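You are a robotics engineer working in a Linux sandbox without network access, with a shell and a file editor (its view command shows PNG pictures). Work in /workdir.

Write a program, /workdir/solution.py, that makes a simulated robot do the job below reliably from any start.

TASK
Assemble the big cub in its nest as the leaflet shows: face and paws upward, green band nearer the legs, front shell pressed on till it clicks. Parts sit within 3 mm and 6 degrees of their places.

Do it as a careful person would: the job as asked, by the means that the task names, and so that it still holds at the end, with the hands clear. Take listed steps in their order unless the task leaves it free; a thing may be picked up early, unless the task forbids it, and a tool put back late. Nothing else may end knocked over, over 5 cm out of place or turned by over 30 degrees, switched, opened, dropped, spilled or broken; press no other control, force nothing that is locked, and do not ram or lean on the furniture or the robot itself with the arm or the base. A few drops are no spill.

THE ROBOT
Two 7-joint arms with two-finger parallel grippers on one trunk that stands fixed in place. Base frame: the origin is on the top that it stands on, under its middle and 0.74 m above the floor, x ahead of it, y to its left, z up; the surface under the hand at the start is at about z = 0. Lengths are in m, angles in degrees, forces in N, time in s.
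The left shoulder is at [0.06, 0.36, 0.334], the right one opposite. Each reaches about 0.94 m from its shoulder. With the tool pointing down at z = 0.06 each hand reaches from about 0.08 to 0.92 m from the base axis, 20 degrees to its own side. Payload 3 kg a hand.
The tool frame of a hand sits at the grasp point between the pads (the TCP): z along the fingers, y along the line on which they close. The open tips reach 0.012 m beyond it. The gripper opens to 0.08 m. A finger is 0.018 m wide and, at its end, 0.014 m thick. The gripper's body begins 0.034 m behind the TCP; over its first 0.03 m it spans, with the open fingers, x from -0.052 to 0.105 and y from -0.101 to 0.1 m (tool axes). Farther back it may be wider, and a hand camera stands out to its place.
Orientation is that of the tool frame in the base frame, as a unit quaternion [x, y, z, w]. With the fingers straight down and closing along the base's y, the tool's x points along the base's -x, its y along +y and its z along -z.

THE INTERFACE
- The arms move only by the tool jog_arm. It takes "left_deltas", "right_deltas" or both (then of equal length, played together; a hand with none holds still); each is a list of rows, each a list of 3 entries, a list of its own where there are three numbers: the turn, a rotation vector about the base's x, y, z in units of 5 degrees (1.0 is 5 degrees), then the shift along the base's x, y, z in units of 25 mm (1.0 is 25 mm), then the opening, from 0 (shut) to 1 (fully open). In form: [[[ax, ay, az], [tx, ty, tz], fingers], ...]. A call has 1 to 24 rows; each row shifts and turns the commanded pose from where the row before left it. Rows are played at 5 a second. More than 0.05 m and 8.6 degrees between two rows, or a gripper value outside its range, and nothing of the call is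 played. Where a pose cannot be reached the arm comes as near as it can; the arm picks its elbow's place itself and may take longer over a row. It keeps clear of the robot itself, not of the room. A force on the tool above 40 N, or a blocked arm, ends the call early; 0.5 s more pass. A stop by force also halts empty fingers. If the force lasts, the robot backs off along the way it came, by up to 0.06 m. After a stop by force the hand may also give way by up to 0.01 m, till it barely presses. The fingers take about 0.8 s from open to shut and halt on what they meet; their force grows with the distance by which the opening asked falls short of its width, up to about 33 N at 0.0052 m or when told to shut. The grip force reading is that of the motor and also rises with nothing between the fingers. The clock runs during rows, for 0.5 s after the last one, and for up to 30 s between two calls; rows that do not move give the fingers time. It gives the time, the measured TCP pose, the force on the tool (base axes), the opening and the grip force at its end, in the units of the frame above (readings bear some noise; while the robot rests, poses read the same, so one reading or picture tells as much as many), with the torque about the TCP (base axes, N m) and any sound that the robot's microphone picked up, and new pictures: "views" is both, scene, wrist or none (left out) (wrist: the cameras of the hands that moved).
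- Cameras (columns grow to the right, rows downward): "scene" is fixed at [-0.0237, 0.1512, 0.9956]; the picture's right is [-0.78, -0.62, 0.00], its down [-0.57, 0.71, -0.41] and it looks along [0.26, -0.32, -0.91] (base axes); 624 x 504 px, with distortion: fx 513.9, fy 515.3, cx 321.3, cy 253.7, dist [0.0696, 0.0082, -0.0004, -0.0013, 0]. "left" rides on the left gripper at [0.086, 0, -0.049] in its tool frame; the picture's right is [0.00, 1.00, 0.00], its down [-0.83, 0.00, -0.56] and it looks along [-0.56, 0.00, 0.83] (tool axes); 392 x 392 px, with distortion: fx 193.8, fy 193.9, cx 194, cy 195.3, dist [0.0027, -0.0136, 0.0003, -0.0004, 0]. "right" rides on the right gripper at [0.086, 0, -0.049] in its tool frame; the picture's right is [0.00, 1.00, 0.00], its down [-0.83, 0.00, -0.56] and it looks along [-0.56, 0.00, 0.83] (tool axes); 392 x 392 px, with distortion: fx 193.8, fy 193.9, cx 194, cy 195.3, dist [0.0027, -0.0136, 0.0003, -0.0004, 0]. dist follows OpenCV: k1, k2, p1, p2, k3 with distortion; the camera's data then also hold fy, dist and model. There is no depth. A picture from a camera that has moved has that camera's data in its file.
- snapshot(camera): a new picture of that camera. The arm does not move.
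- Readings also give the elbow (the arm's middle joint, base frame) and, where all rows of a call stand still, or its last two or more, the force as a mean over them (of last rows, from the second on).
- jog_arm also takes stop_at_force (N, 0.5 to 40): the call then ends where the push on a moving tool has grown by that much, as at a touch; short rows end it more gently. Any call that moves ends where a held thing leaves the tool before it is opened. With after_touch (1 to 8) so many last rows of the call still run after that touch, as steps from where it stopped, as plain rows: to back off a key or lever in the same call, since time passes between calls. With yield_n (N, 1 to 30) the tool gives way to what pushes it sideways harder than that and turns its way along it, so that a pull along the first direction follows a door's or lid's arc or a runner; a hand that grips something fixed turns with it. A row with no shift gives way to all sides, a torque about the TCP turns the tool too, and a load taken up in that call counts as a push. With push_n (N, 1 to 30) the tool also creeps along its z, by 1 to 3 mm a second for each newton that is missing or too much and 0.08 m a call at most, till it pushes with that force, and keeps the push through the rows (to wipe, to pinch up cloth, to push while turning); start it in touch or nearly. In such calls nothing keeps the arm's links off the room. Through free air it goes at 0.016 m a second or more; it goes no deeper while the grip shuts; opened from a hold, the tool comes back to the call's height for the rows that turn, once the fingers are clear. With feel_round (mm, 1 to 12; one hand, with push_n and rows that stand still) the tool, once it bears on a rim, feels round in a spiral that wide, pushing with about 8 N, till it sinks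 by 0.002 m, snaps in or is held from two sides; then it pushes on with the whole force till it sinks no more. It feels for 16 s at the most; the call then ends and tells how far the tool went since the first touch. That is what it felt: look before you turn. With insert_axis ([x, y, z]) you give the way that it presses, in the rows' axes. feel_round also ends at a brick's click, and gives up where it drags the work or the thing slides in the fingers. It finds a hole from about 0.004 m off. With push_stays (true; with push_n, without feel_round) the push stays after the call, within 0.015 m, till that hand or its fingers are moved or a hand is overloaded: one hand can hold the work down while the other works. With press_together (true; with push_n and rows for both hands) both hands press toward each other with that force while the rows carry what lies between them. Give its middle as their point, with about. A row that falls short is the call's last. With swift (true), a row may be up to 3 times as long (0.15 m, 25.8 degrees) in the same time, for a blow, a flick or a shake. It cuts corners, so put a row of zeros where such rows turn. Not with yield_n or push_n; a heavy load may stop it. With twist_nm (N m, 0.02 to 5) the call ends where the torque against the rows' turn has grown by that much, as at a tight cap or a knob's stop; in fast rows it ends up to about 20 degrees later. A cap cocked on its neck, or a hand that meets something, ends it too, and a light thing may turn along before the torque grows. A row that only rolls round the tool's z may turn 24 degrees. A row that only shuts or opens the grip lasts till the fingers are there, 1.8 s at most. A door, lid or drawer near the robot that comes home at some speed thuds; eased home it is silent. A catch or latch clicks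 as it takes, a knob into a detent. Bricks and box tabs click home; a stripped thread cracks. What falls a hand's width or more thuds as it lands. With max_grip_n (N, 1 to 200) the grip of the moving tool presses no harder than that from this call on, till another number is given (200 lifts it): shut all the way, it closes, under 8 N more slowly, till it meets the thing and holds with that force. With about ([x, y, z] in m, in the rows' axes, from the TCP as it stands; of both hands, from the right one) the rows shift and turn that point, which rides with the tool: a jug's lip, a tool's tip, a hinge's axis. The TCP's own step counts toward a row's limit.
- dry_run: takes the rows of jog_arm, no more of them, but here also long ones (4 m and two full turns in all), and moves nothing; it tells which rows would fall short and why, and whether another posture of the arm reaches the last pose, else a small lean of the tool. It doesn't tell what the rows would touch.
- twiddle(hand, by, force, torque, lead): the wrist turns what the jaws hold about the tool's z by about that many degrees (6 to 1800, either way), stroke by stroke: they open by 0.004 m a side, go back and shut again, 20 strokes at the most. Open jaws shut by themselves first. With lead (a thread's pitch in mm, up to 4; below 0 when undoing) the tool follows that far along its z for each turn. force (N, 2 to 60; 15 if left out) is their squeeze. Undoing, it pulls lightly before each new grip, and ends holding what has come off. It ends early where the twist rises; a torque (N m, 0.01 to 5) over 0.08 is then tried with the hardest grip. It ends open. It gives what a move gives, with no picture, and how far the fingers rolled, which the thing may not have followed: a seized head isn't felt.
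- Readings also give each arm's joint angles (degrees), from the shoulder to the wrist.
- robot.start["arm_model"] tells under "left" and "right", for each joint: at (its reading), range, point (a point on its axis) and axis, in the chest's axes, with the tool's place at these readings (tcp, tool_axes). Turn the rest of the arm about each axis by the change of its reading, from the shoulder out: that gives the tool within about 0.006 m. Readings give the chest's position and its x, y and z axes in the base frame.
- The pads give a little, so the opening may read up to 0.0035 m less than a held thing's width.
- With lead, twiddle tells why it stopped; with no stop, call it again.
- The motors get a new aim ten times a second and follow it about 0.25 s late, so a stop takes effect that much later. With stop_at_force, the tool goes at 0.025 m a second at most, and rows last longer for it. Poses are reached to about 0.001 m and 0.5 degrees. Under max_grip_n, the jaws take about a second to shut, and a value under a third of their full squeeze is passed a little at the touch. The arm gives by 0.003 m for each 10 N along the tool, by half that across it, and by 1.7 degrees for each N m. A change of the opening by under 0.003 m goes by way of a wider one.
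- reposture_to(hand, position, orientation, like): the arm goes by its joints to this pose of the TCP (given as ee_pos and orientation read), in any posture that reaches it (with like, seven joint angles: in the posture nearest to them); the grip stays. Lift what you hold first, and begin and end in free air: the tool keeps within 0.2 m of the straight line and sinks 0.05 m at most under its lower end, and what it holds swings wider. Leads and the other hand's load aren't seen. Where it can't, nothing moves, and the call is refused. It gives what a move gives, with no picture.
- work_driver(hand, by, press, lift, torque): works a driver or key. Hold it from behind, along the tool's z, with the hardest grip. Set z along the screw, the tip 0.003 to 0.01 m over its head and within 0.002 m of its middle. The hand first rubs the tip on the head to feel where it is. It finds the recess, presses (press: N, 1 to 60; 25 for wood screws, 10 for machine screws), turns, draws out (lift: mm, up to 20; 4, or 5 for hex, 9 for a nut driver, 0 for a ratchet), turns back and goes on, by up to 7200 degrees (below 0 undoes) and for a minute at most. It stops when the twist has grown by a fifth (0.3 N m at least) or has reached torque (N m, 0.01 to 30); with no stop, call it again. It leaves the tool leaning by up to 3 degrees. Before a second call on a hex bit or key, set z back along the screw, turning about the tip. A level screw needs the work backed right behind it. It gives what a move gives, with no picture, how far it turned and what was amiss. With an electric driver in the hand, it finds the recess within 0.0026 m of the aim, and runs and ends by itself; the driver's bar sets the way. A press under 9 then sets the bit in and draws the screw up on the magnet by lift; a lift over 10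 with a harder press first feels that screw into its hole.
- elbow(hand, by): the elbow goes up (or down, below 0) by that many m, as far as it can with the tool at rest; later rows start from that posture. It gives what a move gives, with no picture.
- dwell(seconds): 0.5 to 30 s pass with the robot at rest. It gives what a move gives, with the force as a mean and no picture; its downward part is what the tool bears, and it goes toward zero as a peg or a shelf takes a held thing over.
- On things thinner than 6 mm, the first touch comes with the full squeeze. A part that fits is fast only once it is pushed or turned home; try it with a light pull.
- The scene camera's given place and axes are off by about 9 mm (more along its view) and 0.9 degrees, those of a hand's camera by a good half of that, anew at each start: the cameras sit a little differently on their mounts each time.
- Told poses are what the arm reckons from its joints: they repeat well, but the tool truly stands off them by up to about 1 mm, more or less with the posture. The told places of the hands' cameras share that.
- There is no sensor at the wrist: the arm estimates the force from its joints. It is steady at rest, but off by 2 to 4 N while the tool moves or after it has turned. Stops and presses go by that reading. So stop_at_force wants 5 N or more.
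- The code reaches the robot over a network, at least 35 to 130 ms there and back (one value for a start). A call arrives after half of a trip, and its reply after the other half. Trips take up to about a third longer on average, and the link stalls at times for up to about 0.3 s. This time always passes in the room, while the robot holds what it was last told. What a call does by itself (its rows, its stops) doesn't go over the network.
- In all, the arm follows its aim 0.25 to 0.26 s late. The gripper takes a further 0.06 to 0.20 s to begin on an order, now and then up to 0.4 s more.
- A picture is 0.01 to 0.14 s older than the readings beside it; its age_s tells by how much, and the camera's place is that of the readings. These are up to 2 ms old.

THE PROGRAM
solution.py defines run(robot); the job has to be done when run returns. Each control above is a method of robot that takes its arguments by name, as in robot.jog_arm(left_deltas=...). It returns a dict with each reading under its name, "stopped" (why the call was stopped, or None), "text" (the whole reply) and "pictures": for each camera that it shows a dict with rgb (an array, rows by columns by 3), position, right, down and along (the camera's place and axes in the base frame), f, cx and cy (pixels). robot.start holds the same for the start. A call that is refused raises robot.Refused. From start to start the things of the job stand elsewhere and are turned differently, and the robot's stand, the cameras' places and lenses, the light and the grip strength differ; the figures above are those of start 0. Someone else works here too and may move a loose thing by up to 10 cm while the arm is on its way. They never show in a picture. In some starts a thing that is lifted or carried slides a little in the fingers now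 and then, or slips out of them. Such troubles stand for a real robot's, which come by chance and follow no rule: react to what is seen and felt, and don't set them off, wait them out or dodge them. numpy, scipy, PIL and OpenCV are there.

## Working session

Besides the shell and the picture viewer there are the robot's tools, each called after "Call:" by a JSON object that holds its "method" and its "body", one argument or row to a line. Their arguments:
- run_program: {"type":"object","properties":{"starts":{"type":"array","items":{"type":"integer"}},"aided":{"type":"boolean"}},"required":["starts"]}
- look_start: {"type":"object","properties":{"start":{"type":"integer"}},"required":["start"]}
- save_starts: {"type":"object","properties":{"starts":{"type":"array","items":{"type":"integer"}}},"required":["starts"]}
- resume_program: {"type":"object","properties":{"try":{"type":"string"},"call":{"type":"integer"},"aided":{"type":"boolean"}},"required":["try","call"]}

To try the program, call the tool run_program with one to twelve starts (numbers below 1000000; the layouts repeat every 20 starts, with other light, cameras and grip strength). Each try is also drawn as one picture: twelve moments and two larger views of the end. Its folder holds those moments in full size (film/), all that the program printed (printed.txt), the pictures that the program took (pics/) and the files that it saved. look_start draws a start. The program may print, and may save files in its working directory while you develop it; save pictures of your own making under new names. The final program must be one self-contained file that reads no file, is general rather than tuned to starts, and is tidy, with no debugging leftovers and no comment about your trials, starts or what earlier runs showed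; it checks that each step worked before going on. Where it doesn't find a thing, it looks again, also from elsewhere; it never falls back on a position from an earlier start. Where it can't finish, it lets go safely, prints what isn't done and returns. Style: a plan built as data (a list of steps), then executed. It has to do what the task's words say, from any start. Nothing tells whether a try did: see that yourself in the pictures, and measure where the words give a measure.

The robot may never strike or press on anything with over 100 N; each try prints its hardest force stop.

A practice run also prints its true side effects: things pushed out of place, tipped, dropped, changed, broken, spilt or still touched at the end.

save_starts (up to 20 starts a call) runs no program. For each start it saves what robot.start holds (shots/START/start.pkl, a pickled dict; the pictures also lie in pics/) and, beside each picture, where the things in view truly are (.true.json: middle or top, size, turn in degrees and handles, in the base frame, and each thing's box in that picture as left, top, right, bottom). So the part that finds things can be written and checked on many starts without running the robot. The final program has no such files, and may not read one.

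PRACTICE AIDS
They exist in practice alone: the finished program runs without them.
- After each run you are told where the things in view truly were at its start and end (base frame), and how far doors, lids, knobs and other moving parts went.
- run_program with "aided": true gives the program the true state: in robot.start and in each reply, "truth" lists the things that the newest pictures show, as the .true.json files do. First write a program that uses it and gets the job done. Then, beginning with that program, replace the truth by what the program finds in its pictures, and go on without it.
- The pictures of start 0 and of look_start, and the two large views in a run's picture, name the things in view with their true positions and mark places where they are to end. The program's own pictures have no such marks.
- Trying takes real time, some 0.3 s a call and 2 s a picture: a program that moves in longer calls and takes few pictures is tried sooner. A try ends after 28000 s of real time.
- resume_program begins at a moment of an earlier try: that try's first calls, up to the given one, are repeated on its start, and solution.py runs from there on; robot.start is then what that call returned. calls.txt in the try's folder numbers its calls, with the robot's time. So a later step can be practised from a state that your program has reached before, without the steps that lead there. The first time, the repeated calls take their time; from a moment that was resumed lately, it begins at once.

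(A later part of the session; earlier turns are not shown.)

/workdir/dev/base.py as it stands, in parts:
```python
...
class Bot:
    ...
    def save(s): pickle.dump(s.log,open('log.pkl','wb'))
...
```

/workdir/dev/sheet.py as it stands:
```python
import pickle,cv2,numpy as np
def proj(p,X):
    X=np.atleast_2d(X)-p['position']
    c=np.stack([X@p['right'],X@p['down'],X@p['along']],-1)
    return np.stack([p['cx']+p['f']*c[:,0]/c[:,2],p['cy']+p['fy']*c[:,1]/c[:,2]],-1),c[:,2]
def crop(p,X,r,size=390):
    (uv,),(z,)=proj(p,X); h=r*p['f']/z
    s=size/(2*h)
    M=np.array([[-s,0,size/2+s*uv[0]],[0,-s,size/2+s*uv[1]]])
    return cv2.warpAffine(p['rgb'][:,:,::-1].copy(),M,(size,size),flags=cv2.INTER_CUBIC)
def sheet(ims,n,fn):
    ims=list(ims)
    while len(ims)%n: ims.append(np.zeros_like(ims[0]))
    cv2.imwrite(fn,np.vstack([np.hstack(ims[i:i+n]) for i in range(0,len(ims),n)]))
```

View /workdir/v/a.png

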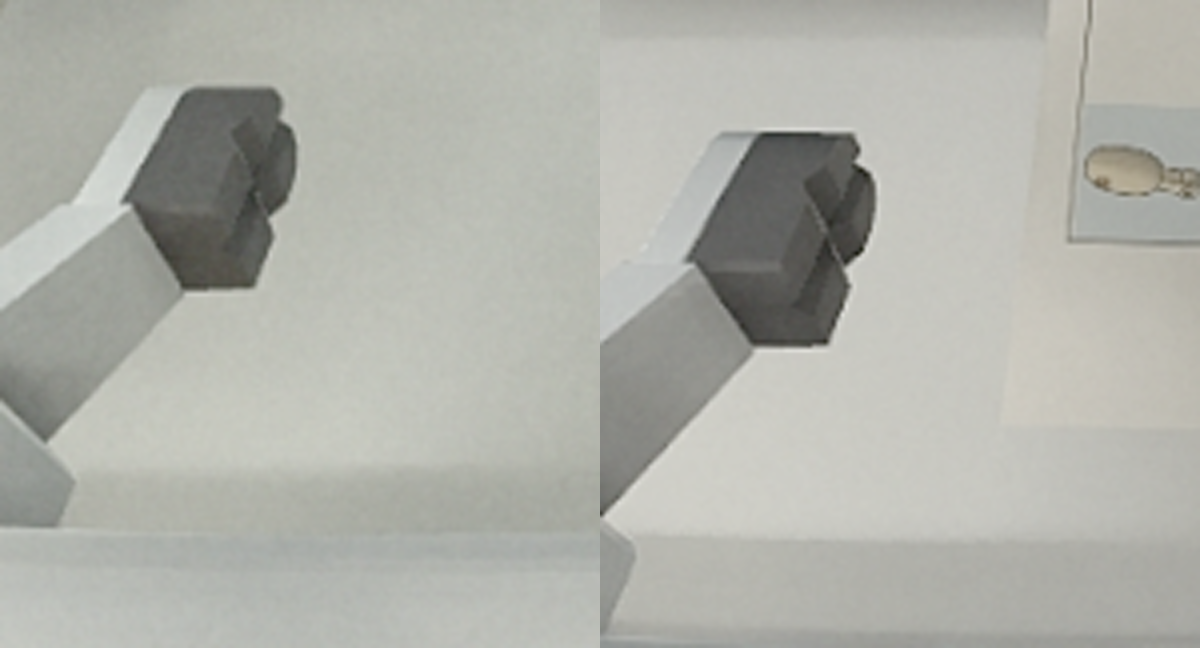

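```bash
cd /workdir; cat > dev/vis.py <<'EOF'
import pickle,cv2,numpy as np
from scipy.spatial.transform import Rotation as Rot
from scipy.optimize import least_squares
from scipy import ndimage as ndi
np.set_printoptions(precision=4,suppress=True,linewidth=170)
MOUNT_R=np.array([[0,-0.82706,-0.56213],[1,0,0],[0,-0.56213,0.82706]])
MOUNT_P=np.array([0.086,0,-0.0488])
def T(R=np.eye(3),p=(0,0,0)):
    M=np.eye(4);M[:3,:3]=R;M[:3,3]=p;return M
def expT(v): return T(Rot.from_rotvec(v[3:6]).as_matrix(),v[:3])
def inv(M): return T(M[:3,:3].T,-M[:3,:3].T@M[:3,3])
def ap(M,X): return X@M[:3,:3].T+M[:3,3]
def told(p):
    return T(Rot.from_matrix(np.stack([p['right'],p['down'],p['along']],1)).as_matrix(),p['position'])
def project(p,X):
    x=X[...,0]/X[...,2];y=X[...,1]/X[...,2];k1,k2,p1,p2,k3=p['dist'];r=x*x+y*y
    g=1+r*(k1+r*(k2+r*k3))
    return np.stack([p['cx']+p['f']*(x*g+2*p1*x*y+p2*(r+2*x*x)),p['cy']+p['fy']*(y*g+p1*(r+2*y*y)+2*p2*x*y)],-1)
def rays(p,uv):
    K=np.array([[p['f'],0,p['cx']],[0,p['fy'],p['cy']],[0,0,1]])
    n=cv2.undistortPoints(np.asarray(uv,float).reshape(-1,1,2),K,np.array(p['dist'],float)).reshape(-1,2)
    return np.c_[n,np.ones(len(n))]
def onplane(C,d,z):
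    d=d@C[:3,:3].T; return C[:3,3]+d*((z-C[2,3])/d[:,2])[:,None]
def samp(im,uv):
    uv=np.asarray(uv); 
    if im.ndim==2: return ndi.map_coordinates(im,[uv[...,1],uv[...,0]],order=1,mode='nearest')
    return np.stack([samp(im[...,c],uv) for c in range(im.shape[2])],-1)
EOF
cat > dev/m2.py <<'EOF'
from vis import *
L=pickle.load(open('../runs/003_start6/log.pkl','rb'))
d=[]
for p in L:
    t,R=p['tool']; Tt=told(p)@inv(T(MOUNT_R,MOUNT_P))
    d.append(np.r_[(Tt[:3,3]-t)*1000,Rot.from_matrix(Tt[:3,:3]@R.T).as_rotvec(degrees=True)])
d=np.array(d);print(d[:14].round(2));print(d.std(0))
N=[p for p in L if p['tag']=='nest']
# sub-pixel outlines of the marks
obs=[]
for p in N:
    g=p['rgb'].astype(np.float32).mean(2); C=told(p); o={}
    m=(g>135).astype(np.uint8); n,lab,st,ce=cv2.connectedComponentsWithStats(m)
    W=onplane(C,rays(p,ce),0.02)
    for k,c in enumerate([(0.052,0),(0.02,0.045),(0.02,-0.045),(-0.045,0.025),(-0.045,-0.025)]):
        e=np.linalg.norm(W[:,:2]-[0.245+c[0],0.035+c[1]],axis=1)+(st[:,4]<100)
        j=e.argmin()
        cs=max(cv2.findContours((lab==j).astype(np.uint8),0,1)[0],key=len)[:,0].astype(float)
        s=ndi.gaussian_filter1d(cs,2,axis=0,mode='wrap'); t=np.roll(s,-1,0)-np.roll(s,1,0); nn=np.c_[-t[:,1],t[:,0]]; nn/=np.linalg.norm(nn,axis=1)[:,None]
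        u=np.arange(-3,3.01,0.25); pr=samp(g,s[:,None]+u[:,None]*nn[:,None])
        gr=np.abs(np.diff(pr,axis=1)); um=(u[1:]+u[:-1])/2; w=np.clip(gr-0.3*gr.max(1,keepdims=True),0,None)
        o[k]=s+nn*((w*um).sum(1)/w.sum(1))[:,None]
        if p is N[0]: print(k,W[j],e[j])
    obs.append(o)
pickle.dump(obs,open('obs.pkl','wb'))
def ell(P,c,a,b,th):
    R=np.array([[np.cos(th),np.sin(th)],[-np.sin(th),np.cos(th)]]); q=(P-c)@R.T
    k=np.linalg.norm(q/[a,b],axis=1); k1=np.linalg.norm(q/[a*a,b*b],axis=1); return k*(k-1)/k1
def shape(P,k,m):
    P=np.c_[P[:,0],np.abs(P[:,1])]
    if k==0: return np.minimum(ell(P,[m[0],0],m[1],m[2],0),ell(P,m[3:5],m[5],m[6],0))
    j=7 if k<3 else 12
    return ell(P,m[j:j+2],*m[j+2:j+5])
m0=[0.052,0.02,0.023,0.068,0.018,0.007,0.007, 0.02,0.043,0.016,0.009,1.2, -0.043,0.025,0.016,0.011,2.6]
RY=[{k:rays(p,o[k]) for k in o} for p,o in zip(N,obs)]
def res(x,pv):
    H=expT(x[:6]); z=x[6]; m=x[10:27]; out=[]
    for i,(p,ry) in enumerate(zip(N,RY)):
        C=told(p)@H
        if pv: 
            M=T(MOUNT_R,MOUNT_P); C=told(p)@inv(M)@expT(x[28+6*i:34+6*i])@M@H
        for k in ry:
            W=onplane(C,ry[k],z); P=(W[:,:2]-x[7:9])@np.array([[np.cos(x[9]),-np.sin(x[9])],[np.sin(x[9]),np.cos(x[9])]])
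            dep=(W-C[:3,3])@C[:3,2]
            out.append((shape(P,k,m)*194/dep-x[27])/0.3)
    out.append([(x[10]-0.052)*1e4])
    if pv: out.append((x[28:].reshape(-1,6)/([0.0003]*3+[0.001]*3)).ravel())
    return np.concatenate(out)
x=np.r_[np.zeros(6),0.02,0.245,0.035,0,m0,0]
r=least_squares(res,x,args=(False,),loss='soft_l1',x_scale='jac');x=r.x
print('H',x[:3]*1000,np.degrees(x[3:6]),'z',x[6],x[7:10],'\n',x[10:27]*1000,x[27],'rms',np.std(r.fun)*0.3)
r=least_squares(res,np.r_[x,np.zeros(6*len(N))],args=(True,),loss='soft_l1',x_scale='jac');x=r.x
print('H',x[:3]*1000,np.degrees(x[3:6]),'z',x[6],x[7:10],'\n',x[10:27]*1000,x[27],'rms',np.std(r.fun)*0.3)
v=x[28:].reshape(-1,6);print(np.c_[v[:,:3]*1000,np.degrees(v[:,3:])].round(2))
np.save('H6.npy',expT(x[:6]))
EOF
cd dev; python3 m2.py
```

```text
[[-0.59  0.2  -0.75 -0.25 -0.08  0.14]
 [-0.15  0.07  0.27 -0.1  -0.1  -0.01]
 [-0.57  0.18 -0.51  0.05 -0.05 -0.17]
 [ 0.12  0.15 -0.26 -0.04  0.09 -0.14]
 [ 0.43  0.41 -0.48 -0.01 -0.04  0.12]
 [-0.19  0.34 -0.18 -0.11  0.09  0.1 ]
 [-0.57  0.37 -0.3  -0.2   0.01 -0.14]
 [-0.38  0.36 -0.21  0.07  0.12  0.06]
 [-0.69  0.05 -0.63  0.03  0.04 -0.11]
 [-0.52  0.5  -0.66  0.04 -0.1  -0.09]
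 [-0.48  0.06  0.    0.13  0.09 -0.27]
 [-0.23  0.32 -0.25 -0.02  0.   -0.07]
 [-0.88  0.31 -0.47  0.19  0.22 -0.01]
 [-0.44 -0.3   0.02  0.09 -0.02 -0.06]]
[0.2676 0.2257 0.2604 0.0955 0.0772 0.1494]
0 [0.2904 0.027  0.02  ] 0.010368207687126117
1 [0.2552 0.0697 0.02  ] 0.014220778482611806
2 [ 0.2555 -0.0156  0.02  ] 0.01106722586192679
3 [0.1929 0.052  0.02  ] 0.010720779192860703
4 [0.193  0.0018 0.02  ] 0.01076851894757296/workdir/dev/m2.py:22: RuntimeWarning: invalid value encountered in divide
  o[k]=s+nn*((w*um).sum(1)/w.sum(1))[:,None]
Traceback (most recent call last):
  File "/workdir/dev/m2.py", line 50, in <module>
    r=least_squares(res,x,args=(False,),loss='soft_l1',x_scale='jac');x=r.x
ValueError: Residuals are not finite in the initial point.
```

```bash
cd /workdir/dev; sed -i 's/\[0.245+c\[0\],0.035+c\[1\]\]/[0.238+c[0],0.029+c[1]]/; s/(st\[:,4\]<100)/(st[:,4]<100)+(st[:,4]>9000)/; s/0.02,0.245,0.035,0,m0/0.02,0.238,0.029,0,m0/; s/o\[k\]=s+nn\*((w\*um).sum(1)\/w.sum(1))\[:,None\]/o[k]=s+nn*((w*um).sum(1)\/(w.sum(1)+1e-9))[:,None]\n        if e[j]>0.015: print("skip",len(obs),k); del o[k]/' m2.py; python3 m2.py | tail -32
```

```text
 [-0.69  0.05 -0.63  0.03  0.04 -0.11]
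 [-0.52  0.5  -0.66  0.04 -0.1  -0.09]
 [-0.48  0.06  0.    0.13  0.09 -0.27]
 [-0.23  0.32 -0.25 -0.02  0.   -0.07]
 [-0.88  0.31 -0.47  0.19  0.22 -0.01]
 [-0.44 -0.3   0.02  0.09 -0.02 -0.06]]
[0.2676 0.2257 0.2604 0.0955 0.0772 0.1494]
0 [0.2904 0.027  0.02  ] 0.0019902620986793425
1 [0.2552 0.0697 0.02  ] 0.005130259561577669
2 [ 0.2555 -0.0156  0.02  ] 0.002551903585602079
3 [0.1929 0.052  0.02  ] 0.002019835544817737
4 [0.193  0.0018 0.02  ] 0.0021600260497961626
skip 6 3
H [ 2.2267  4.1737 -1.3026] [-0.0035  0.3561  0.2837] z 0.01789694433647686 [ 0.2411  0.0306 -0.0028] 
 [  52.       20.7889   24.7406   67.449    17.9112    7.8319    7.8264   18.5948   43.4113   17.27      9.8304 1222.3864  -44.8005   25.3974   17.2725   11.3226
 2618.117 ] 0.1926903678143093 rms 0.7027089095255534
H [ 2.3116  4.2999 -1.3208] [-0.0045  0.316   0.3214] z 0.01820150786097583 [ 0.2411  0.0306 -0.0037] 
 [  52.       20.8101   24.7521   67.4383   17.8872    7.8553    7.8625   18.6306   43.3452   17.287     9.8618 1222.1915  -44.6815   25.3609   17.287    11.3438
 2617.6228] 0.1403637798639105 rms 0.6908887999158196
[[-0.02  0.09  0.13 -0.01 -0.03  0.  ]
 [-0.01  0.05  0.09  0.01  0.02  0.03]
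 [-0.04 -0.05 -0.05  0.01  0.    0.03]
 [ 0.01  0.07 -0.02  0.01 -0.03 -0.  ]
 [ 0.05 -0.19 -0.2  -0.   -0.01 -0.01]
 [-0.09 -0.18  0.05 -0.06 -0.03 -0.01]
 [-0.01  0.01 -0.1  -0.07  0.04 -0.02]
 [ 0.07  0.08  0.07 -0.03  0.09 -0.03]
 [ 0.08  0.27 -0.45 -0.01 -0.09 -0.02]
 [-0.08 -0.13 -0.08  0.03  0.04  0.01]
 [-0.04  0.08  0.19  0.03 -0.   -0.01]
 [ 0.06 -0.07  0.06  0.01 -0.03  0.01]
 [ 0.02 -0.01  0.13  0.05  0.04  0.03]]
```

```bash
cd /workdir/dev; cat > m3.py <<'EOF'
from vis import *
from sheet import sheet
L=pickle.load(open('../runs/003_start6/log.pkl','rb')); H=np.load('H6.npy')
def ortho(p,c,yaw,z,r=0.04,n=520):
    u=(np.arange(n)-n/2)*2*r/n; X,Y=np.meshgrid(u,-u); a=np.radians(yaw)
    W=np.stack([c[0]+X*np.cos(a)-Y*np.sin(a),c[1]+X*np.sin(a)+Y*np.cos(a),0*X+z],-1)
    uv=project(p,ap(inv(told(p)@H),W)).astype(np.float32)
    im=cv2.remap(p['rgb'][:,:,::-1].copy(),uv[...,0],uv[...,1],cv2.INTER_CUBIC)
    st=0.005 if r<0.05 else 0.01
    for g in np.arange(-20,21):
        k=int(round(n/2+g*st*n/2/r))
        if 0<=k<n:
            col=(0,0,255) if g==0 else (0,255,255) if g%2==0 else (255,255,255)
            im[k,::4]=col; im[::4,k]=col
    return im
G=lambda t:[p for p in L if p['tag']==t]
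if __name__=='__main__':
  sheet([ortho(G('nest')[1],[0.2411,0.0306],-0.2,0.0182,0.1),ortho(G('back')[0],[0.22,0.196],-14,0.0225),ortho(G('head')[0],[0.351,0.338],7,0.014),ortho(G('arm')[0],[0.265,-0.2],153,0.010),ortho(G('leg')[0],[0.167,-0.136],43,0.012),ortho(G('front')[0],[0.332,0.187],-15,0.006)],3,'../v/a.png')
EOF
python3 m3.py
```

```text
(no output)
```

View /workdir/v/a.png

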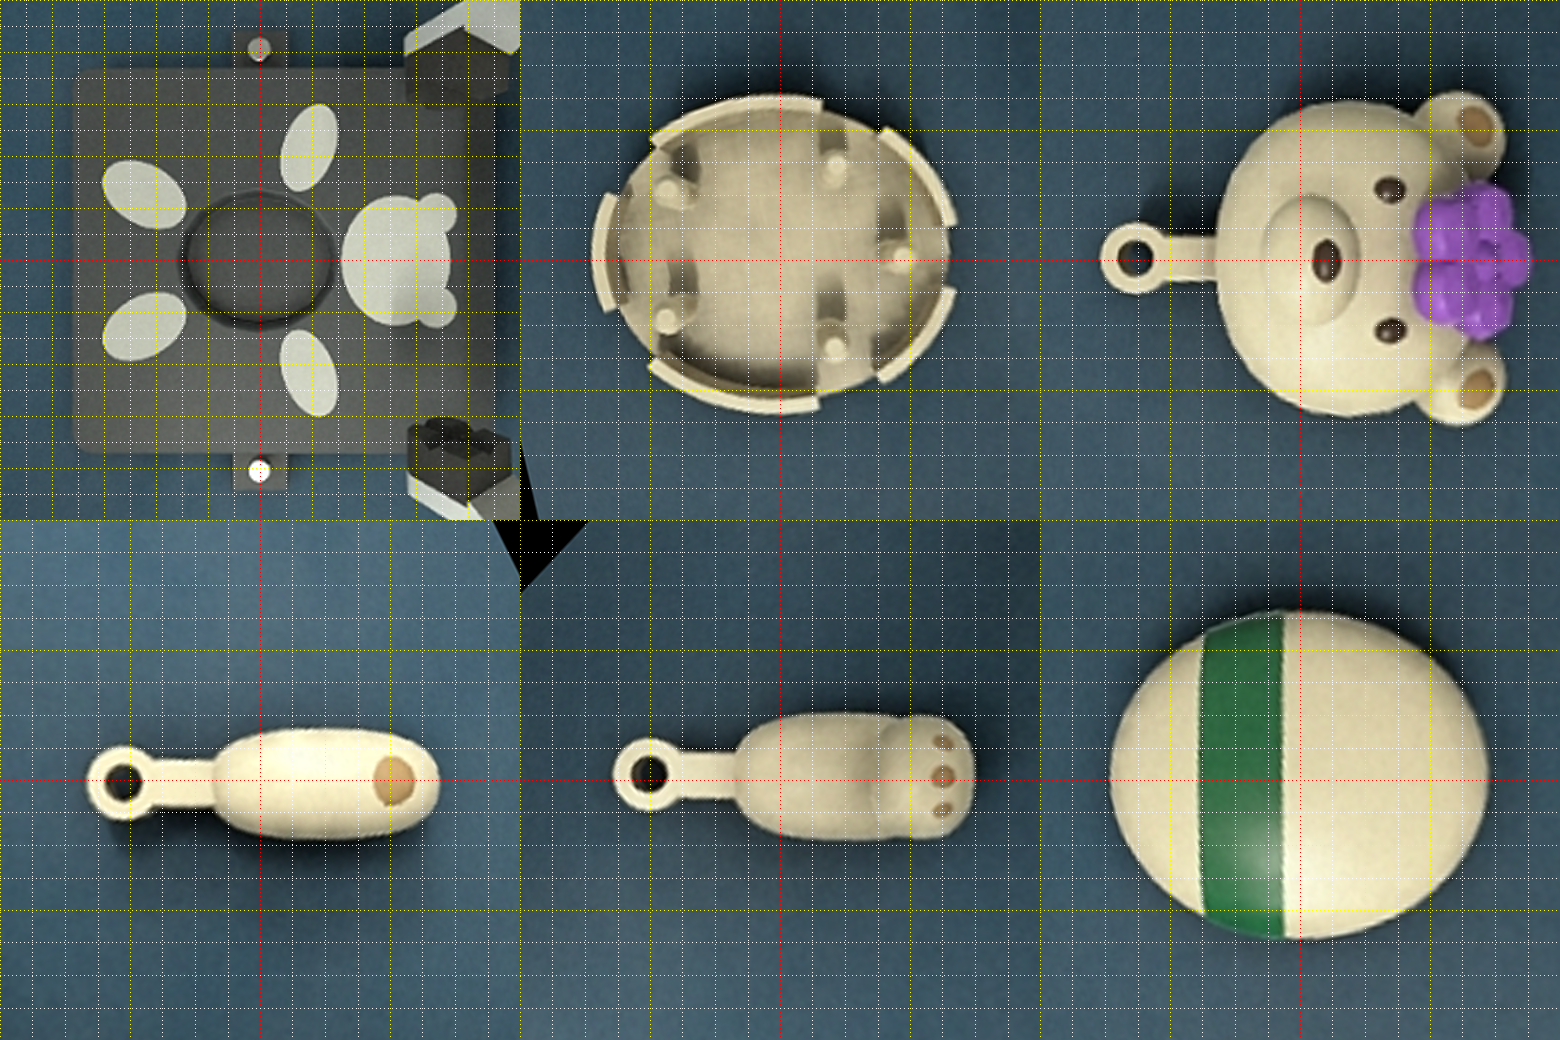

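```bash
cd /workdir/dev; cat > geo.py <<'EOF'
import cv2
import numpy as np
from scipy import ndimage
from scipy.spatial.transform import Rotation

MM = 0.001


# ---------------------------------------------------------------- poses (4 x 4 matrices)

def pose(rot=None, pos=(0, 0, 0)):
    m = np.eye(4)
    if rot is not None:
        m[:3, :3] = rot
    m[:3, 3] = pos
    return m


def turn(axis, degrees):
    return pose(Rotation.from_euler(axis, degrees, degrees=True).as_matrix())


def shift(x=0.0, y=0.0, z=0.0):
    return pose(pos=(x, y, z))


def flat(x, y, yaw, z=0.0):
    return shift(x, y, z) @ turn("z", yaw)


def twist(v):
    """The pose given by a shift (m) and a rotation vector (rad)."""
    return pose(Rotation.from_rotvec(v[3:6]).as_matrix(), v[:3])


def untwist(m):
    return np.r_[m[:3, 3], Rotation.from_matrix(m[:3, :3]).as_rotvec()]


def inv(m):
    return pose(m[:3, :3].T, -m[:3, :3].T @ m[:3, 3])


def apply(m, points):
    return np.asarray(points) @ m[:3, :3].T + m[:3, 3]


def yaw_of(m):
    return np.degrees(np.arctan2(m[1, 0], m[0, 0]))


def tilt_of(m):
    return np.degrees(np.arccos(np.clip(m[2, 2], -1, 1)))


def angle_of(m):
    return np.degrees(np.linalg.norm(untwist(m)[3:]))


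def wrap(degrees):
    return (degrees + 180) % 360 - 180


# ---------------------------------------------------------------- shapes (given in mm)

TABLE, CREAM, RIM, BORE, TAN, BROWN, GREEN, PURPLE, PLATE, MARK, PAD, OTHER = range(12)
COLOURS = np.array([(50, 78, 98), (190, 178, 142), (225, 212, 172), (55, 52, 40), (160, 122, 80), (55, 40, 34),
                    (32, 98, 55), (120, 60, 165), (62, 64, 62), (185, 190, 180), (35, 35, 35), (0, 0, 0)], float)


def loft(rings, paint):
    """A surface through closed rings of points; paint is one colour, or one for each strip."""
    rings = np.asarray(rings, float)
    n, m = rings.shape[:2]
    i, j = np.mgrid[:n - 1, :m]
    a, b = i * m + j, i * m + (j + 1) % m
    faces = np.concatenate([np.stack([a, b, b + m], -1), np.stack([a, b + m, a + m], -1)]).reshape(-1, 3)
    paint = np.asarray(paint)
    paint = np.broadcast_to(paint[:, None] if paint.ndim == 1 else paint, (n - 1, m))
    return rings.reshape(-1, 3), faces, np.tile(paint.ravel(), 2)


def oval(x, y, z, a, b=None, yaw=0.0, n=24):
    t = np.linspace(0, 2 * np.pi, n, endpoint=False)
    return apply(flat(x, y, yaw, z), np.c_[a * np.cos(t), (a if b is None else b) * np.sin(t), 0 * t])


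def onto_blob(points, x, y, z, a, b, c, along=2.0, across=2.0):
    """Points moved towards or away from the middle of a superellipsoid till they lie on it."""
    d = points - (x, y, z)
    q = np.abs(d / (a, b, c)) + 1e-9
    size = (q[..., 0] ** along + (q[..., 1] ** across + q[..., 2] ** across) ** (along / across)) ** (1 / along)
    return d / size[..., None] + (x, y, z)


def blob(spec, paint=CREAM, n=14):
    u, t = np.meshgrid(np.linspace(0, np.pi, n + 1), np.linspace(0, 2 * np.pi, 2 * n, endpoint=False), indexing="ij")
    ball = np.stack([np.cos(u), np.sin(u) * np.cos(t), np.sin(u) * np.sin(t)], -1)
    return loft(onto_blob(ball * spec[3:6] + spec[:3], *spec), paint)


def spot(spec, x, y, z, a, b, paint, lean=0.0):
    """A patch of colour on a blob, round the point (x, y, z)."""
    discs = [apply(shift(x, y, z) @ turn("y", lean), oval(0, 0, 0, a * k, b * k, n=16)) for k in (0, 0.5, 1)]
    skin = np.array(spec, float)
    skin[3:6] += 0.15
    return loft(onto_blob(np.array(discs), *skin), paint)


def box(x0, x1, y0, y1, z0, z1, paint):
    corners = np.array([(x0, y0), (x1, y0), (x1, y1), (x0, y1)], float)
    middle = np.tile(corners.mean(0), (4, 1))
    return loft([np.c_[c, [z] * 4] for c, z in ((middle, z0), (corners, z0), (corners, z1), (middle, z1))], paint)


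class Shape:
    def __init__(self, pieces):
        first = np.cumsum([0] + [len(p[0]) for p in pieces])
        self.points = np.concatenate([p[0] for p in pieces]) * MM
        self.faces = np.concatenate([p[1] + k for p, k in zip(pieces, first)])
        self.paint = np.concatenate([p[2] for p in pieces])
        self.middle = (self.points.min(0) + self.points.max(0)) / 2


# ---------------------------------------------------------------- pictures

class Picture:
    """An undistorted picture, with its camera's told pose."""

    def __init__(self, data):
        self.focal = np.array([data["f"], data.get("fy", data["f"])])
        self.centre = np.array([data["cx"], data["cy"]])
        k = np.array([[self.focal[0], 0, self.centre[0]], [0, self.focal[1], self.centre[1]], [0, 0, 1]])
        self.size = np.array(data["rgb"].shape[1::-1])
        maps = cv2.initUndistortRectifyMap(k, np.array(data.get("dist", [0] * 5), float), None, k,
                                           tuple(self.size), cv2.CV_32FC1)
        self.rgb = cv2.remap(np.asarray(data["rgb"], np.float32), *maps, cv2.INTER_CUBIC,
                             borderMode=cv2.BORDER_REPLICATE)
        axes = np.stack([data["right"], data["down"], data["along"]], 1)
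        self.told = pose(Rotation.from_matrix(axes).as_matrix(), data["position"])

    def project(self, points):
        return points[..., :2] / np.maximum(points[..., 2:], 1e-3) * self.focal + self.centre

    def rays(self, pixels):
        flat_ = (np.asarray(pixels, float) - self.centre) / self.focal
        return np.concatenate([flat_, np.ones(flat_.shape[:-1] + (1,))], -1)

    def sample(self, pixels):
        p = pixels.astype(np.float32)
        return cv2.remap(self.rgb, p[..., 0], p[..., 1], cv2.INTER_CUBIC, borderMode=cv2.BORDER_REPLICATE)

    def window(self, points, margin):
        pixels = self.project(points)
        low = np.clip(np.floor(pixels.min(0) - margin), 0, self.size - 2)
        return low, np.clip(np.ceil(pixels.max(0) + margin), low + 1, self.size - 1)


class Drawing:
    """Shapes as a picture's camera sees them; items are (shape, its pose in the camera's frame)."""

    def __init__(self, picture, items, window, scale):
        self.picture, self.scale, self.origin = picture, scale, window[0]
        width, height = ((window[1] - window[0]) * scale).astype(int) + 1
        corners = np.concatenate([apply(m, s.points)[s.faces] for s, m in items])
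        owner = np.concatenate([np.full(len(s.faces), i) for i, (s, _) in enumerate(items)] + [[-1]])
        paint = np.concatenate([s.paint for s, _ in items] + [[TABLE]])
        normal = np.cross(corners[:, 1] - corners[:, 0], corners[:, 2] - corners[:, 0])
        offset = (normal * corners[:, 0]).sum(1)
        flat_ = (picture.project(corners) - self.origin) * scale
        top = np.clip(np.ceil(flat_[..., 1].min(1)), 0, height).astype(int)
        rows = np.clip(np.ceil(flat_[..., 1].max(1)), 0, height).astype(int) - top
        rows[(corners[..., 2].min(1) < 0.005) | (np.abs(offset) < 1e-16)] = 0
        rows[(flat_[..., 0].max(1) < 0) | (flat_[..., 0].min(1) > width)] = 0
        face, y = spread(top, rows)
        a, b = flat_[face], flat_[face][:, [1, 2, 0]]
        with np.errstate(all="ignore"):
            x = a[..., 0] + (y[:, None] - a[..., 1]) * (b[..., 0] - a[..., 0]) / (b[..., 1] - a[..., 1])
        crosses = (a[..., 1] <= y[:, None]) != (b[..., 1] <= y[:, None])
        left = np.clip(np.ceil(np.where(crosses, x, np.inf).min(1)), 0, width).astype(int)
        right = np.clip(np.ceil(np.where(crosses, x, -np.inf).max(1)), 0, width).astype(int)
        plane = normal[face] / offset[face, None]
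        at_zero = (plane * picture.rays(np.c_[0 * y, y] / scale + self.origin)).sum(1)
        span, x = spread(left, np.maximum(right - left, 0))
        nearness = at_zero[span] + x * (plane[:, 0] / (scale * picture.focal[0]))[span]
        key = np.zeros(width * height, np.int64)
        np.maximum.at(key, y[span] * width + x, (np.clip(nearness * 1e6, 1, 1e9).astype(np.int64) << 20) + face[span])
        key = key.reshape(height, width)
        self.face = np.where(key > 0, key & 0xFFFFF, -1)
        self.depth = 1e6 / np.maximum(key >> 20, 1)
        self.owner, self.paint = owner[self.face], paint[self.face]

    def pixels(self, x, y):
        return np.stack([x, y], -1) / self.scale + self.origin

    def outline(self, wanted, clear=2.0):
        """Points where a colour of a wanted item ends: place, normal in the picture, colours and item."""
        label = self.paint
        found = []
        for dy, dx in ((0, 1), (1, 0)):
            y, x = np.nonzero(label[dy:, dx:] != label[:label.shape[0] - dy, :label.shape[1] - dx])
            keep = (x if dy else y) % self.scale == 0
            y, x = y[keep], x[keep]
            swap = self.depth[y + dy, x + dx] < self.depth[y, x]
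            found.append(np.c_[x + dx * swap, y + dy * swap, x + dx * ~swap, y + dy * ~swap])
        x, y, ox, oy = np.concatenate(found).T
        reach = int(np.ceil(clear * self.scale)) + 2
        keep = np.isin(self.owner[y, x], wanted) & (np.minimum(x, y) > reach)
        keep &= (x < label.shape[1] - reach - 1) & (y < label.shape[0] - reach - 1)
        x, y, ox, oy = x[keep], y[keep], ox[keep], oy[keep]
        inner, outer = label[y, x], label[oy, ox]
        dy, dx = np.mgrid[-self.scale - 1:self.scale + 2, -self.scale - 1:self.scale + 2].reshape(2, -1)
        weight = np.exp(-(dx * dx + dy * dy) / self.scale ** 2)
        normal = sum((same * weight) @ np.c_[dx, dy] for same in (
            label[oy[:, None] + dy, ox[:, None] + dx] == outer[:, None],
            -1.0 * (label[y[:, None] + dy, x[:, None] + dx] == inner[:, None])))
        normal /= np.linalg.norm(normal, axis=1, keepdims=True) + 1e-9
        keep = (inner != OTHER) & (outer != OTHER) & (np.abs((normal * np.c_[ox - x, oy - y]).sum(1)) > 0.65)
        for side, own in ((-1, inner), (1, outer)):
            for far in (0.5, 1.0):
                step = np.rint(normal * side * far * clear * self.scale).astype(int)
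                seen = label[y + step[:, 1], x + step[:, 0]]
                keep &= (seen == own) | (np.isin(seen, (CREAM, RIM)) & np.isin(own, (CREAM, RIM)) & (
                    ~np.isin(inner + outer - own, (CREAM, RIM))))
        place = self.picture.rays(self.pixels((x + ox) / 2, (y + oy) / 2)) * self.depth[y, x, None]
        return dict(place=place[keep], normal=normal[keep], inner=inner[keep], outer=outer[keep],
                    owner=self.owner[y, x][keep], face=self.face[y, x][keep])


def spread(first, count):
    """For runs of whole numbers: each member's run, and the member."""
    run = np.repeat(np.arange(len(count)), count)
    return run, np.arange(len(run)) + (first - (np.cumsum(count) - count))[run]


def find_edges(picture, pixels, normal, inner, outer, reach):
    """How far along each normal the picture changes from the inner colour to the outer, and how strongly."""
    step = 0.25
    u = np.arange(-reach - 2, reach + 2 + step / 2, step)
    contrast = COLOURS[inner] - COLOURS[outer]
    contrast /= np.linalg.norm(contrast, axis=1, keepdims=True)
    along = normal[:, ::-1] * (1, -1)
    line = pixels[:, None] + u[:, None] * normal[:, None]
    colours = sum(picture.sample(line + k * along[:, None]) for k in (-0.7, 0, 0.7)) / 3
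    slope = -ndimage.gaussian_filter1d((colours * contrast[:, None]).sum(2), 0.5 / step, 1, order=1) / step
    peaks = np.zeros_like(slope)
    peaks[:, 1:-1] = np.where((slope[:, 1:-1] >= slope[:, :-2]) & (slope[:, 1:-1] > slope[:, 2:]), slope[:, 1:-1], 0)
    score = np.sqrt(np.maximum(peaks, 0)) * np.exp(-0.5 * (u / reach) ** 2) * (np.abs(u) <= reach)
    best, rows = np.clip(score.argmax(1), 1, len(u) - 2), np.arange(len(pixels))
    before, at, after = (slope[rows, best + k] for k in (-1, 0, 1))
    fraction = np.clip(0.5 * (before - after) / np.minimum(before - 2 * at + after, -1e-6), -0.5, 0.5)
    return u[best] + fraction * step, np.where(score.max(1) > 0, at, 0)
EOF
cat > shapes0.py <<'EOF'
from geo import *
def eyelet(outer,bore,z0,z1,half,end):
    rings=[oval(0,0,z,r) for r,z in ((bore,z0),(outer,z0),(outer,z1),(bore,z1),(bore,z0))]
    return [loft(rings,[CREAM,CREAM,CREAM,BORE]),box(4,end,-half,half,z0,z1,CREAM)]
def arm(P):
    b=np.array([P['x'],0,P['z'],P['a'],P['b'],P['c'],P['p'],P['q']])
    return Shape(eyelet(P['ro'],P['ri'],P['z0'],P['z1'],P['hw'],18)+[blob(b),spot(b,P['sx'],0,16,P['sa'],P['sb'],TAN)])
ARM=dict(x=30.5,z=8.6,a=17.3,b=8.5,c=8.6,p=2.6,q=2.0,ro=5.6,ri=2.8,z0=5,z1=11,hw=3.4,sx=41,sa=3.2,sb=3.6)
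def leg(P):
    b=np.array([P['x'],0,P['z'],P['a'],P['b'],P['c'],P['p'],P['q']]); f=np.array([P['fx'],0,P['fz'],P['fa'],P['fb'],P['fc'],P['fp'],P['fq']])
    return Shape(eyelet(P['ro'],P['ri'],P['z0'],P['z1'],P['hw'],18)+[blob(b),blob(f),spot(f,P['sx'],0,26,P['sa'],P['sb'],TAN)]+[spot(f,P['tx'],s*P['ty'],25,P['ta'],P['tb'],TAN) for s in(-1,1)]+[spot(f,48,0,P['uz'],P['ua'],P['ub'],TAN,90)])
LEG=dict(x=30.5,z=9.6,a=17.3,b=10,c=9.6,p=2.6,q=2.0,ro=5.6,ri=2.8,z0=5,z1=11,hw=3.4,fx=40,fz=15,fa=8,fb=9,fc=12,fp=2.0,fq=2.0,sx=42,sa=1.6,sb=1.6,tx=42,ty=4.3,ta=1.4,tb=1.2,uz=14,ua=5,ub=4.5)
def head(P):
    b=np.array([P['x'],0,P['z'],P['a'],P['b'],P['c'],P['p'],P['q']])
    out=eyelet(P['ro'],P['ri'],P['z0'],P['z1'],P['hw'],18)+[blob(b,n=18),blob(np.array([P['mx'],0,P['mz'],6.5,8.5,5]),n=8),blob(np.array([P['nx'],0,P['nz'],P['na'],P['nb'],1.5]),BROWN,6)]
    for s in(-1,1):
        e=np.array([P['ex'],s*P['ey'],P['ez'],P['ea'],P['eb'],P['ec']])
        out+=[blob(e,n=10),spot(e,P['sx'],s*P['sy'],P['ez']+5,P['sa'],P['sb'],TAN),blob(np.array([P['ix'],s*P['iy'],P['iz'],P['ia'],P['ia'],P['ic']]),BROWN,6)]
    for k in range(5):
        v,f,c=blob(np.array([P['pr'],0,0,P['pa'],P['pb'],P['pc']]),PURPLE,6)
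        out.append((apply(shift(P['px'],0,P['pz'])@turn('y',P['pl'])@turn('z',72*k),v),f,c))
    out.append(blob(np.array([P['px'],0,P['pz'],3,3,2]),PURPLE,4))
    return Shape(out)
HEAD=dict(x=32,z=15,a=19,b=23,c=15,p=2.2,q=2.2,ro=5.6,ri=2.8,z0=6,z1=12,hw=3.4,mx=28,mz=28,nx=30,nz=33,na=1.9,nb=2.6,ex=48,ey=18,ez=16,ea=7.5,eb=7.5,ec=5,sx=50,sy=19,sa=2.6,sb=2.8,ix=37,iy=9,iz=28,ia=1.8,ic=1.5,px=46,pz=31,pl=25,pr=5.5,pa=4.5,pb=4,pc=2.2)
def front(P):
    a,b,h=P['a'],P['b'],P['h']
    def ring(x,grow=0):
        # cross-section at x
        k=np.sqrt(max(1-(x/a)**2,0)); t=np.linspace(0,np.pi,25)
        e=2/P['p']; rho=np.cos(t)
        y=b*k*rho; r=np.sqrt(np.clip((x/a)**2+(y/b)**2,0,1)); z=P['z']+h*(1-r**P['p'])**(1/P['q'])
        return np.c_[np.full(27,x),np.r_[y,-b*k,b*k],np.r_[z,0,0]]
    xs=np.r_[-a*np.cos(np.linspace(0,np.arccos(-P['g0']/a),10)),np.linspace(P['g0'],P['g1'],4)[1:-1],-a*np.cos(np.linspace(np.arccos(-P['g1']/a),np.pi,18))]
    paint=np.full((len(xs)-1,27),CREAM); paint[9:12]=GREEN
    return Shape([loft([ring(x) for x in xs],paint)])
FRONT=dict(a=29,b=25,h=13,z=4,p=2.0,q=2.0,g0=-14,g1=-3)
def back(P):
    a,b=P['a'],P['b']
    out=[loft([oval(0,0,z,a*k,b*k,n=48) for k,z in((0,0),(P['k0'],0),(P['k1'],P['zf']*0.25),(P['k2'],P['zf']*0.6),(1,P['zf']),(0,P['zf']))],CREAM)]
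    for s,(i,j) in ((1,(0,1)),(-1,(0,1)),(1,(2,3)),(-1,(2,3)),(1,(4,5))):
        def arc(pre,da):
            t=s*np.radians(np.linspace(P[pre+str(i)],P[pre+str(j)] if j<5 else 360-P[pre+'4'],10)); return np.c_[(a-da)*np.cos(t),(b-da)*np.sin(t)]
        o,n=arc('o',0),arc('i',P['w'])
        r=np.stack([np.c_[q,[z]*10] for q,z in((o,P['zf']),(o,P['zt']),(n,P['zt']),(n,P['zf']))],1)
        r=np.concatenate([np.tile(r[:1].mean(1,keepdims=True),(1,4,1)),r,np.tile(r[-1:].mean(1,keepdims=True),(1,4,1))])
        paint=np.full((11,4),CREAM); paint[1:-1,1]=RIM
        out.append(loft(r,paint))
    for x,y in((P['hx'],0),(P['ax'],P['ay']),(P['ax'],-P['ay']),(P['lx'],P['ly']),(P['lx'],-P['ly'])):
        out.append(loft([oval(x,y,z,r,n=12) for r,z in((2.4,P['zf']),(2.4,P['zp']-2),(P['rp'],P['zp']),(0,P['zp']))],[CREAM,CREAM,RIM]))
    return Shape(out)
BACK=dict(a=29,b=25,k0=0.8,k1=0.9,k2=0.97,zf=12,zt=21,w=2.3,o0=12,o1=55,o2=76,o3=131,o4=159,i0=12,i1=55,i2=76,i3=131,i4=159,hx=19,ax=8.5,ay=14,lx=-16,ly=9.5,zp=27,rp=1.6)
def nest(P):
    zt=P['zt']; r=P['r']; n=48
    t=np.radians(np.linspace(0,90,12)); cs=[]
    for k,(x,y) in enumerate(((P['x1']-r,P['y']-r),(P['x0']+r,P['y']-r),(P['x0']+r,r-P['y']),(P['x1']-r,r-P['y']))):
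        cs.append(np.c_[x+r*np.cos(t+k*np.pi/2),y+r*np.sin(t+k*np.pi/2)])
    o=np.concatenate(cs); pk=oval(P['px'],0,zt,P['pa'],P['pb'],n=n)
    out=[loft([np.c_[o,[0]*n],np.c_[o,[zt]*n],pk,pk-(0,0,P['pd']),oval(0,0,zt-P['pd'],0,n=n)],PLATE)]
    marks=[(P['hx'],0,P['ha'],P['hb'],0)]
    for s in(-1,1):
        marks+=[(P['ex'],s*P['ey'],P['er'],P['er'],0),(P['ax'],s*P['ay'],P['aa'],P['ab'],s*70),(P['lx'],s*P['ly'],P['aa'],P['lb'],s*150)]
        out.append(box(P['px']-P['tw'],P['px']+P['tw'],s*70,s*P['ty'],0,P['tz'],PLATE))
        out.append(loft([oval(0,s*P['sy'],P['tz']+z,k,n=12) for k,z in((5.5,0),(5.5,2),(0,3))],OTHER))
    out+=[loft([oval(x,y,zt+0.1,a*k,b*k,w,n=48) for k in(0,1)],MARK) for x,y,a,b,w in marks]
    return Shape(out)
NEST=dict(zt=18.1,r=7,x0=-72,x1=90,y=74,px=0,pa=30,pb=26,pd=8,hx=52,ha=20.81,hb=24.75,ex=67.44,ey=17.89,er=7.86,ax=18.63,ay=43.35,aa=17.29,ab=9.86,lx=-44.68,ly=25.36,lb=11.34,tw=11,ty=96,tz=4,sy=86)
EOF
cat > fitshape.py <<'EOF'
import pickle,sys,time,json,os
from geo import *
import shapes0 as S
from sheet import sheet
np.set_printoptions(precision=3,suppress=True,linewidth=170)
MOUNT=pose(Rotation.from_matrix(np.array([[0,-0.82706,-0.56213],[1,0,0],[0,-0.56213,0.82706]])).as_matrix(),[0.086,0,-0.0488])
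def fingers(op):
    g=op*500
    return Shape([box(-11,11,s*(g-1.5),s*(g+17),-13,14,OTHER) for s in(-1,1)]+[box(-13,13,s*(g+2),s*(g+32),-45,-5,OTHER) for s in(-1,1)]+[box(-35,35,-60,60,-60,-34,OTHER)])
def overlay(pic,pix,good,X,r,size=390):
    uv=pic.project(X); h=r*pic.focal[0]/X[2]; s=size/(2*h)
    M=np.array([[-s,0,size/2+s*uv[0]],[0,-s,size/2+s*uv[1]]])
    im=cv2.warpAffine(np.clip(pic.rgb[:,:,::-1],0,255).astype(np.uint8),M,(size,size),flags=cv2.INTER_CUBIC)
    for q,g in zip(pix@M[:,:2].T+M[:,2],good): cv2.circle(im,tuple(np.rint(q*8).astype(int)),6,(0,255,0) if g else (0,0,255),-1,cv2.LINE_AA,3)
    return im
def fit(build,P,views,X0s,fixed=(),dof=(1,1,0,0,0,1),reaches=(6,5,4,3,3,2,2,1.5,1.5),sig=(0.15e-3,0.0007),show=None,r=0.04,prior=1.5,loose=()):
    """views: (picture, camera pose, opening, index of object pose)"""
    P=dict(P); P0=dict(P); keys=[k for k in P if k not in fixed]; Xs=[x.copy() for x in X0s]; D=[np.zeros(6) for v in views]; dil=0
    nk=len(keys); nx=6*len(Xs)
    dofs=np.broadcast_to(dof,(len(Xs),6)).ravel()
    for it,reach in enumerate(reaches):
        sh=build(P); dV=[(build({**P,k:P[k]+1e-3}).points-sh.points)/1e-3 for k in keys]
        N=nk+nx+1+6*len(views); A=np.zeros((N,N)); g=np.zeros(N); ims=[]; rs=[]
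        for vi,(pic,C,op,xi) in enumerate(views):
            M=twist(D[vi])@inv(C)@Xs[xi]
            items=[(sh,M)]+([(fingers(op),inv(C)@pic.told@inv(MOUNT))] if op else [])
            d=Drawing(pic,items,pic.window(apply(M,sh.points),8),3); o=d.outline([0],1.5)
            pix=pic.project(o['place']); off,st=find_edges(pic,pix,o['normal'],o['inner'],o['outer'],reach)
            Xo=apply(inv(M),o['place']); F=sh.faces[o['face']]; tri=sh.points[F]
            E=np.stack([tri[:,1]-tri[:,0],tri[:,2]-tri[:,0]],2); bc=np.einsum('nij,nj->ni',np.linalg.pinv(E,1e-4),Xo-tri[:,0]); bc=np.clip(np.c_[1-bc.sum(1),bc],0,1); bc/=bc.sum(1,keepdims=True)
            Xc=o['place']; n=o['normal']*pic.focal; G=np.c_[n,-(n*Xc[:,:2]).sum(1)/Xc[:,2]]/Xc[:,2:]; Go=G@M[:3,:3]
            J=np.zeros((len(pix),N))
            for k in range(nk): J[:,k]=(Go*np.einsum('ni,nij->nj',bc,dV[k][F])).sum(1)
            J[:,nk+6*xi:nk+6*xi+6]=np.c_[Go,np.cross(Xo,Go)]
            sgn=np.sign(COLOURS[o['inner']].sum(1)-COLOURS[o['outer']].sum(1)); J[:,nk+nx]=sgn
            J[:,nk+nx+1+6*vi:nk+nx+7+6*vi]=np.c_[G,np.cross(Xc,G)]
            e=off-dil*sgn; w=np.clip(st/15,0,1)/(1+(e/(0.2*reach))**2)/0.3**2/4
            A+=J.T@(J*w[:,None]); g+=J.T@(w*e); rs.append(e[st>5])
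            if show and it==len(reaches)-1: ims.append(overlay(pic,pix,(np.abs(e)<0.5)&(st>3),apply(M,sh.middle),r))
        pw=np.r_[[1/(prior*(8 if k in loose else 1))**2 for k in keys],np.where(dofs,1e2,1e14),1/0.1**2,np.tile([sig[0]**-2]*3+[sig[1]**-2]*3,len(views))]
        cur=np.r_[[P[k]-P0[k] for k in keys],np.zeros(nx),dil,np.concatenate(D)]
        damp=np.zeros(N); damp[:nk]=[(1e6 if it<1 else 30 if k in('p','q','fp','fq','k0','k1','k2') else 0.1 if k in loose else 2) for k in keys]
        dx=np.linalg.solve(A+np.diag(pw+damp),g-pw*cur)
        for k,v in zip(keys,dx): P[k]+=v
        for i in range(len(Xs)): Xs[i]=Xs[i]@twist(dx[nk+6*i:nk+6*i+6])
        dil+=dx[nk+nx]; D=[D[i]+dx[nk+nx+1+6*i:nk+nx+7+6*i] for i in range(len(views))]
    rs=np.concatenate(rs); sd=np.sqrt(np.diag(np.linalg.inv(A+np.diag(pw))))
    print('n',len(rs),'mad',np.median(np.abs(rs))*1.48,'dil',dil)
    print(' '.join(f'{k}={P[k]:.2f}({s:.2f})' for k,s in zip(keys,sd)))
    for X in Xs: print(X[:3,3]*1000,Rotation.from_matrix(X[:3,:3]).as_euler('ZYX',degrees=True))
    if show: sheet(ims[:8],4,show)
    return P,Xs,D
if __name__=='__main__':
    L=pickle.load(open('../runs/003_start6/log.pkl','rb')); H=np.load('H6.npy')
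    V=lambda t:[(q,q.told@H,0.08,0) for q in [Picture(p) for p in L if p['tag']==t]]
    R=json.load(open('fit.json')) if os.path.exists('fit.json') else {}
    jobs=dict(nest=(S.nest,S.NEST,flat(0.2411,0.0306,-0.2),dict(fixed=('hx','px','pa','pb','pd','sy'),r=0.12)),
      arm=(S.arm,S.ARM,flat(0.265,-0.2,153)@shift(-0.021,-0.0003),dict(dof=(1,1,0,0,1,1))),
      leg=(S.leg,S.LEG,flat(0.167,-0.136,43)@shift(-0.020,0.001),{}),
      head=(S.head,S.HEAD,flat(0.351,0.338,7)@shift(-0.025,0.0003),dict(r=0.045,loose=('pl',),fixed=('mx','mz'))),
      front=(S.front,S.FRONT,flat(0.332,0.187,-15)@shift(0,0.001),{}),
      back=(S.back,S.BACK,flat(0.22,0.196,-14)@shift(-0.0005,0.001),dict(loose=[a+str(i) for a in 'oi' for i in range(5)])))
    for t in sys.argv[1:]:
        b,P,X,k=jobs[t]; t0=time.time(); print('==',t)
        P,Xs,D=fit(b,{**P,**R.get(t,{})},V(t),[X],show=f'../v/{t}.png',**k); R[t]=P; print(time.time()-t0)
    json.dump(R,open('fit.json','w'))
EOF
python3 fitshape.py nest arm leg head front back; python3 -c "
import cv2,numpy as np
g=lambda t:cv2.imread(f'../v/{t}.png')
cv2.imwrite('../v/a.png',np.vstack([g('arm')[:390],g('leg')[390:],g('head')[:390]]))
cv2.imwrite('../v/b.png',np.vstack([g('back'),g('front')[:390]]))"
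```

```text
== nest
n 11268 mad 0.17807927144672625 dil -0.13311313617489842
zt=18.56(0.10) r=9.02(0.07) x0=-73.01(0.07) x1=91.05(0.05) y=75.37(0.05) ha=20.99(0.03) hb=24.92(0.03) ex=67.42(0.06) ey=17.84(0.05) er=8.05(0.04) ax=18.76(0.03) ay=43.23(0.03) aa=17.45(0.02) ab=10.07(0.02) lx=-44.39(0.05) ly=25.29(0.02) lb=11.52(0.02) tw=12.43(0.06) ty=98.06(0.16) tz=2.82(0.29)
[240.851  30.639   0.   ] [-0.211  0.     0.   ]
7.366108179092407
== arm
n 3455 mad 0.242281632365756 dil 0.07115377544619106
x=30.21(0.06) z=7.40(0.22) a=17.78(0.05) b=8.39(0.03) c=9.07(0.09) p=2.61(0.02) q=2.84(0.06) ro=5.50(0.04) ri=2.86(0.03) z0=4.56(0.20) z1=11.59(0.17) hw=3.40(0.04) sx=40.93(0.35) sa=4.28(0.13) sb=3.79(0.11)
[ 283.377 -208.915    0.001] [152.963  -1.778   0.   ]
1.8544392585754395
== leg
n 3296 mad 0.1751471985690183 dil 0.13490203173492354
x=29.76(0.06) z=8.68(0.19) a=17.29(0.08) b=9.89(0.04) c=9.67(0.26) p=2.70(0.04) q=2.72(0.10) ro=5.46(0.03) ri=2.90(0.03) z0=5.33(0.21) z1=12.29(0.18) hw=3.35(0.03) fx=40.61(0.08) fz=16.53(0.28) fa=7.58(0.09) fb=8.90(0.04) fc=10.24(0.23) fp=2.34(0.05) fq=2.52(0.07) sx=42.20(0.10) sa=1.67(0.05) sb=1.44(0.04) tx=42.28(0.11) ty=4.11(0.09) ta=1.40(0.04) tb=1.22(0.04) uz=15.10(0.86) ua=6.05(0.85) ub=5.98(0.52)
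[ 151.598 -149.318    0.   ] [42.349  0.     0.   ]
3.2996504306793213
== head
n 7950 mad 0.24094896527249673 dil 0.25888665944486655
x=33.13(0.05) z=14.27(0.14) a=20.12(0.04) b=23.59(0.04) c=16.82(0.10) p=2.18(0.01) q=2.21(0.02) ro=5.40(0.02) ri=2.96(0.02) z0=5.96(0.16) z1=12.71(0.14) hw=3.31(0.02) nx=29.77(0.05) nz=34.77(0.12) na=1.90(0.03) nb=2.78(0.03) ex=49.46(0.07) ey=17.77(0.03) ez=15.30(0.14) ea=7.36(0.03) eb=7.46(0.03) ec=4.54(0.09) sx=53.07(0.13) sy=20.27(0.07) sa=4.37(0.11) sb=4.45(0.10) ix=38.12(0.06) iy=9.19(0.02) iz=29.63(0.14) ia=2.10(0.02) ic=1.25(0.22) px=48.95(0.07) pz=27.92(0.13) pl=37.31(0.33) pr=6.59(0.10) pa=4.41(0.12) pb=4.92(0.05) pc=3.66(0.05)
[325.244 335.051   0.   ] [7.113 0.    0.   ]
7.68740701675415
== front
n 3741 mad 0.1656119384638712 dil 0.2686458022083757
a=28.85(0.04) b=24.86(0.04) h=12.78(0.56) z=4.48(0.54) p=2.45(0.22) q=2.62(0.23) g0=-14.03(0.03) g1=-1.89(0.02)
[331.843 187.5     0.   ] [-14.967   0.     -0.   ]
2.717414140701294
== back
n 9230 mad 0.18885500634772695 dil 0.07864238115119666
a=28.67(0.04) b=24.73(0.04) k0=0.80(1.50) k1=0.90(1.50) k2=1.01(0.00) zf=13.83(0.15) zt=21.45(0.13) w=2.10(0.02) o0=12.04(0.12) o1=53.98(0.10) o2=76.05(0.12) o3=133.99(0.09) o4=157.96(0.10) i0=11.91(0.13) i1=54.17(0.13) i2=75.77(0.11) i3=134.03(0.12) i4=157.94(0.11) hx=19.19(0.05) ax=9.22(0.03) ay=13.72(0.03) lx=-15.75(0.04) ly=9.90(0.03) zp=27.35(0.14) rp=1.74(0.02)
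[219.402 197.168  -0.   ] [-14.726   0.      0.   ]
4.394458770751953
```

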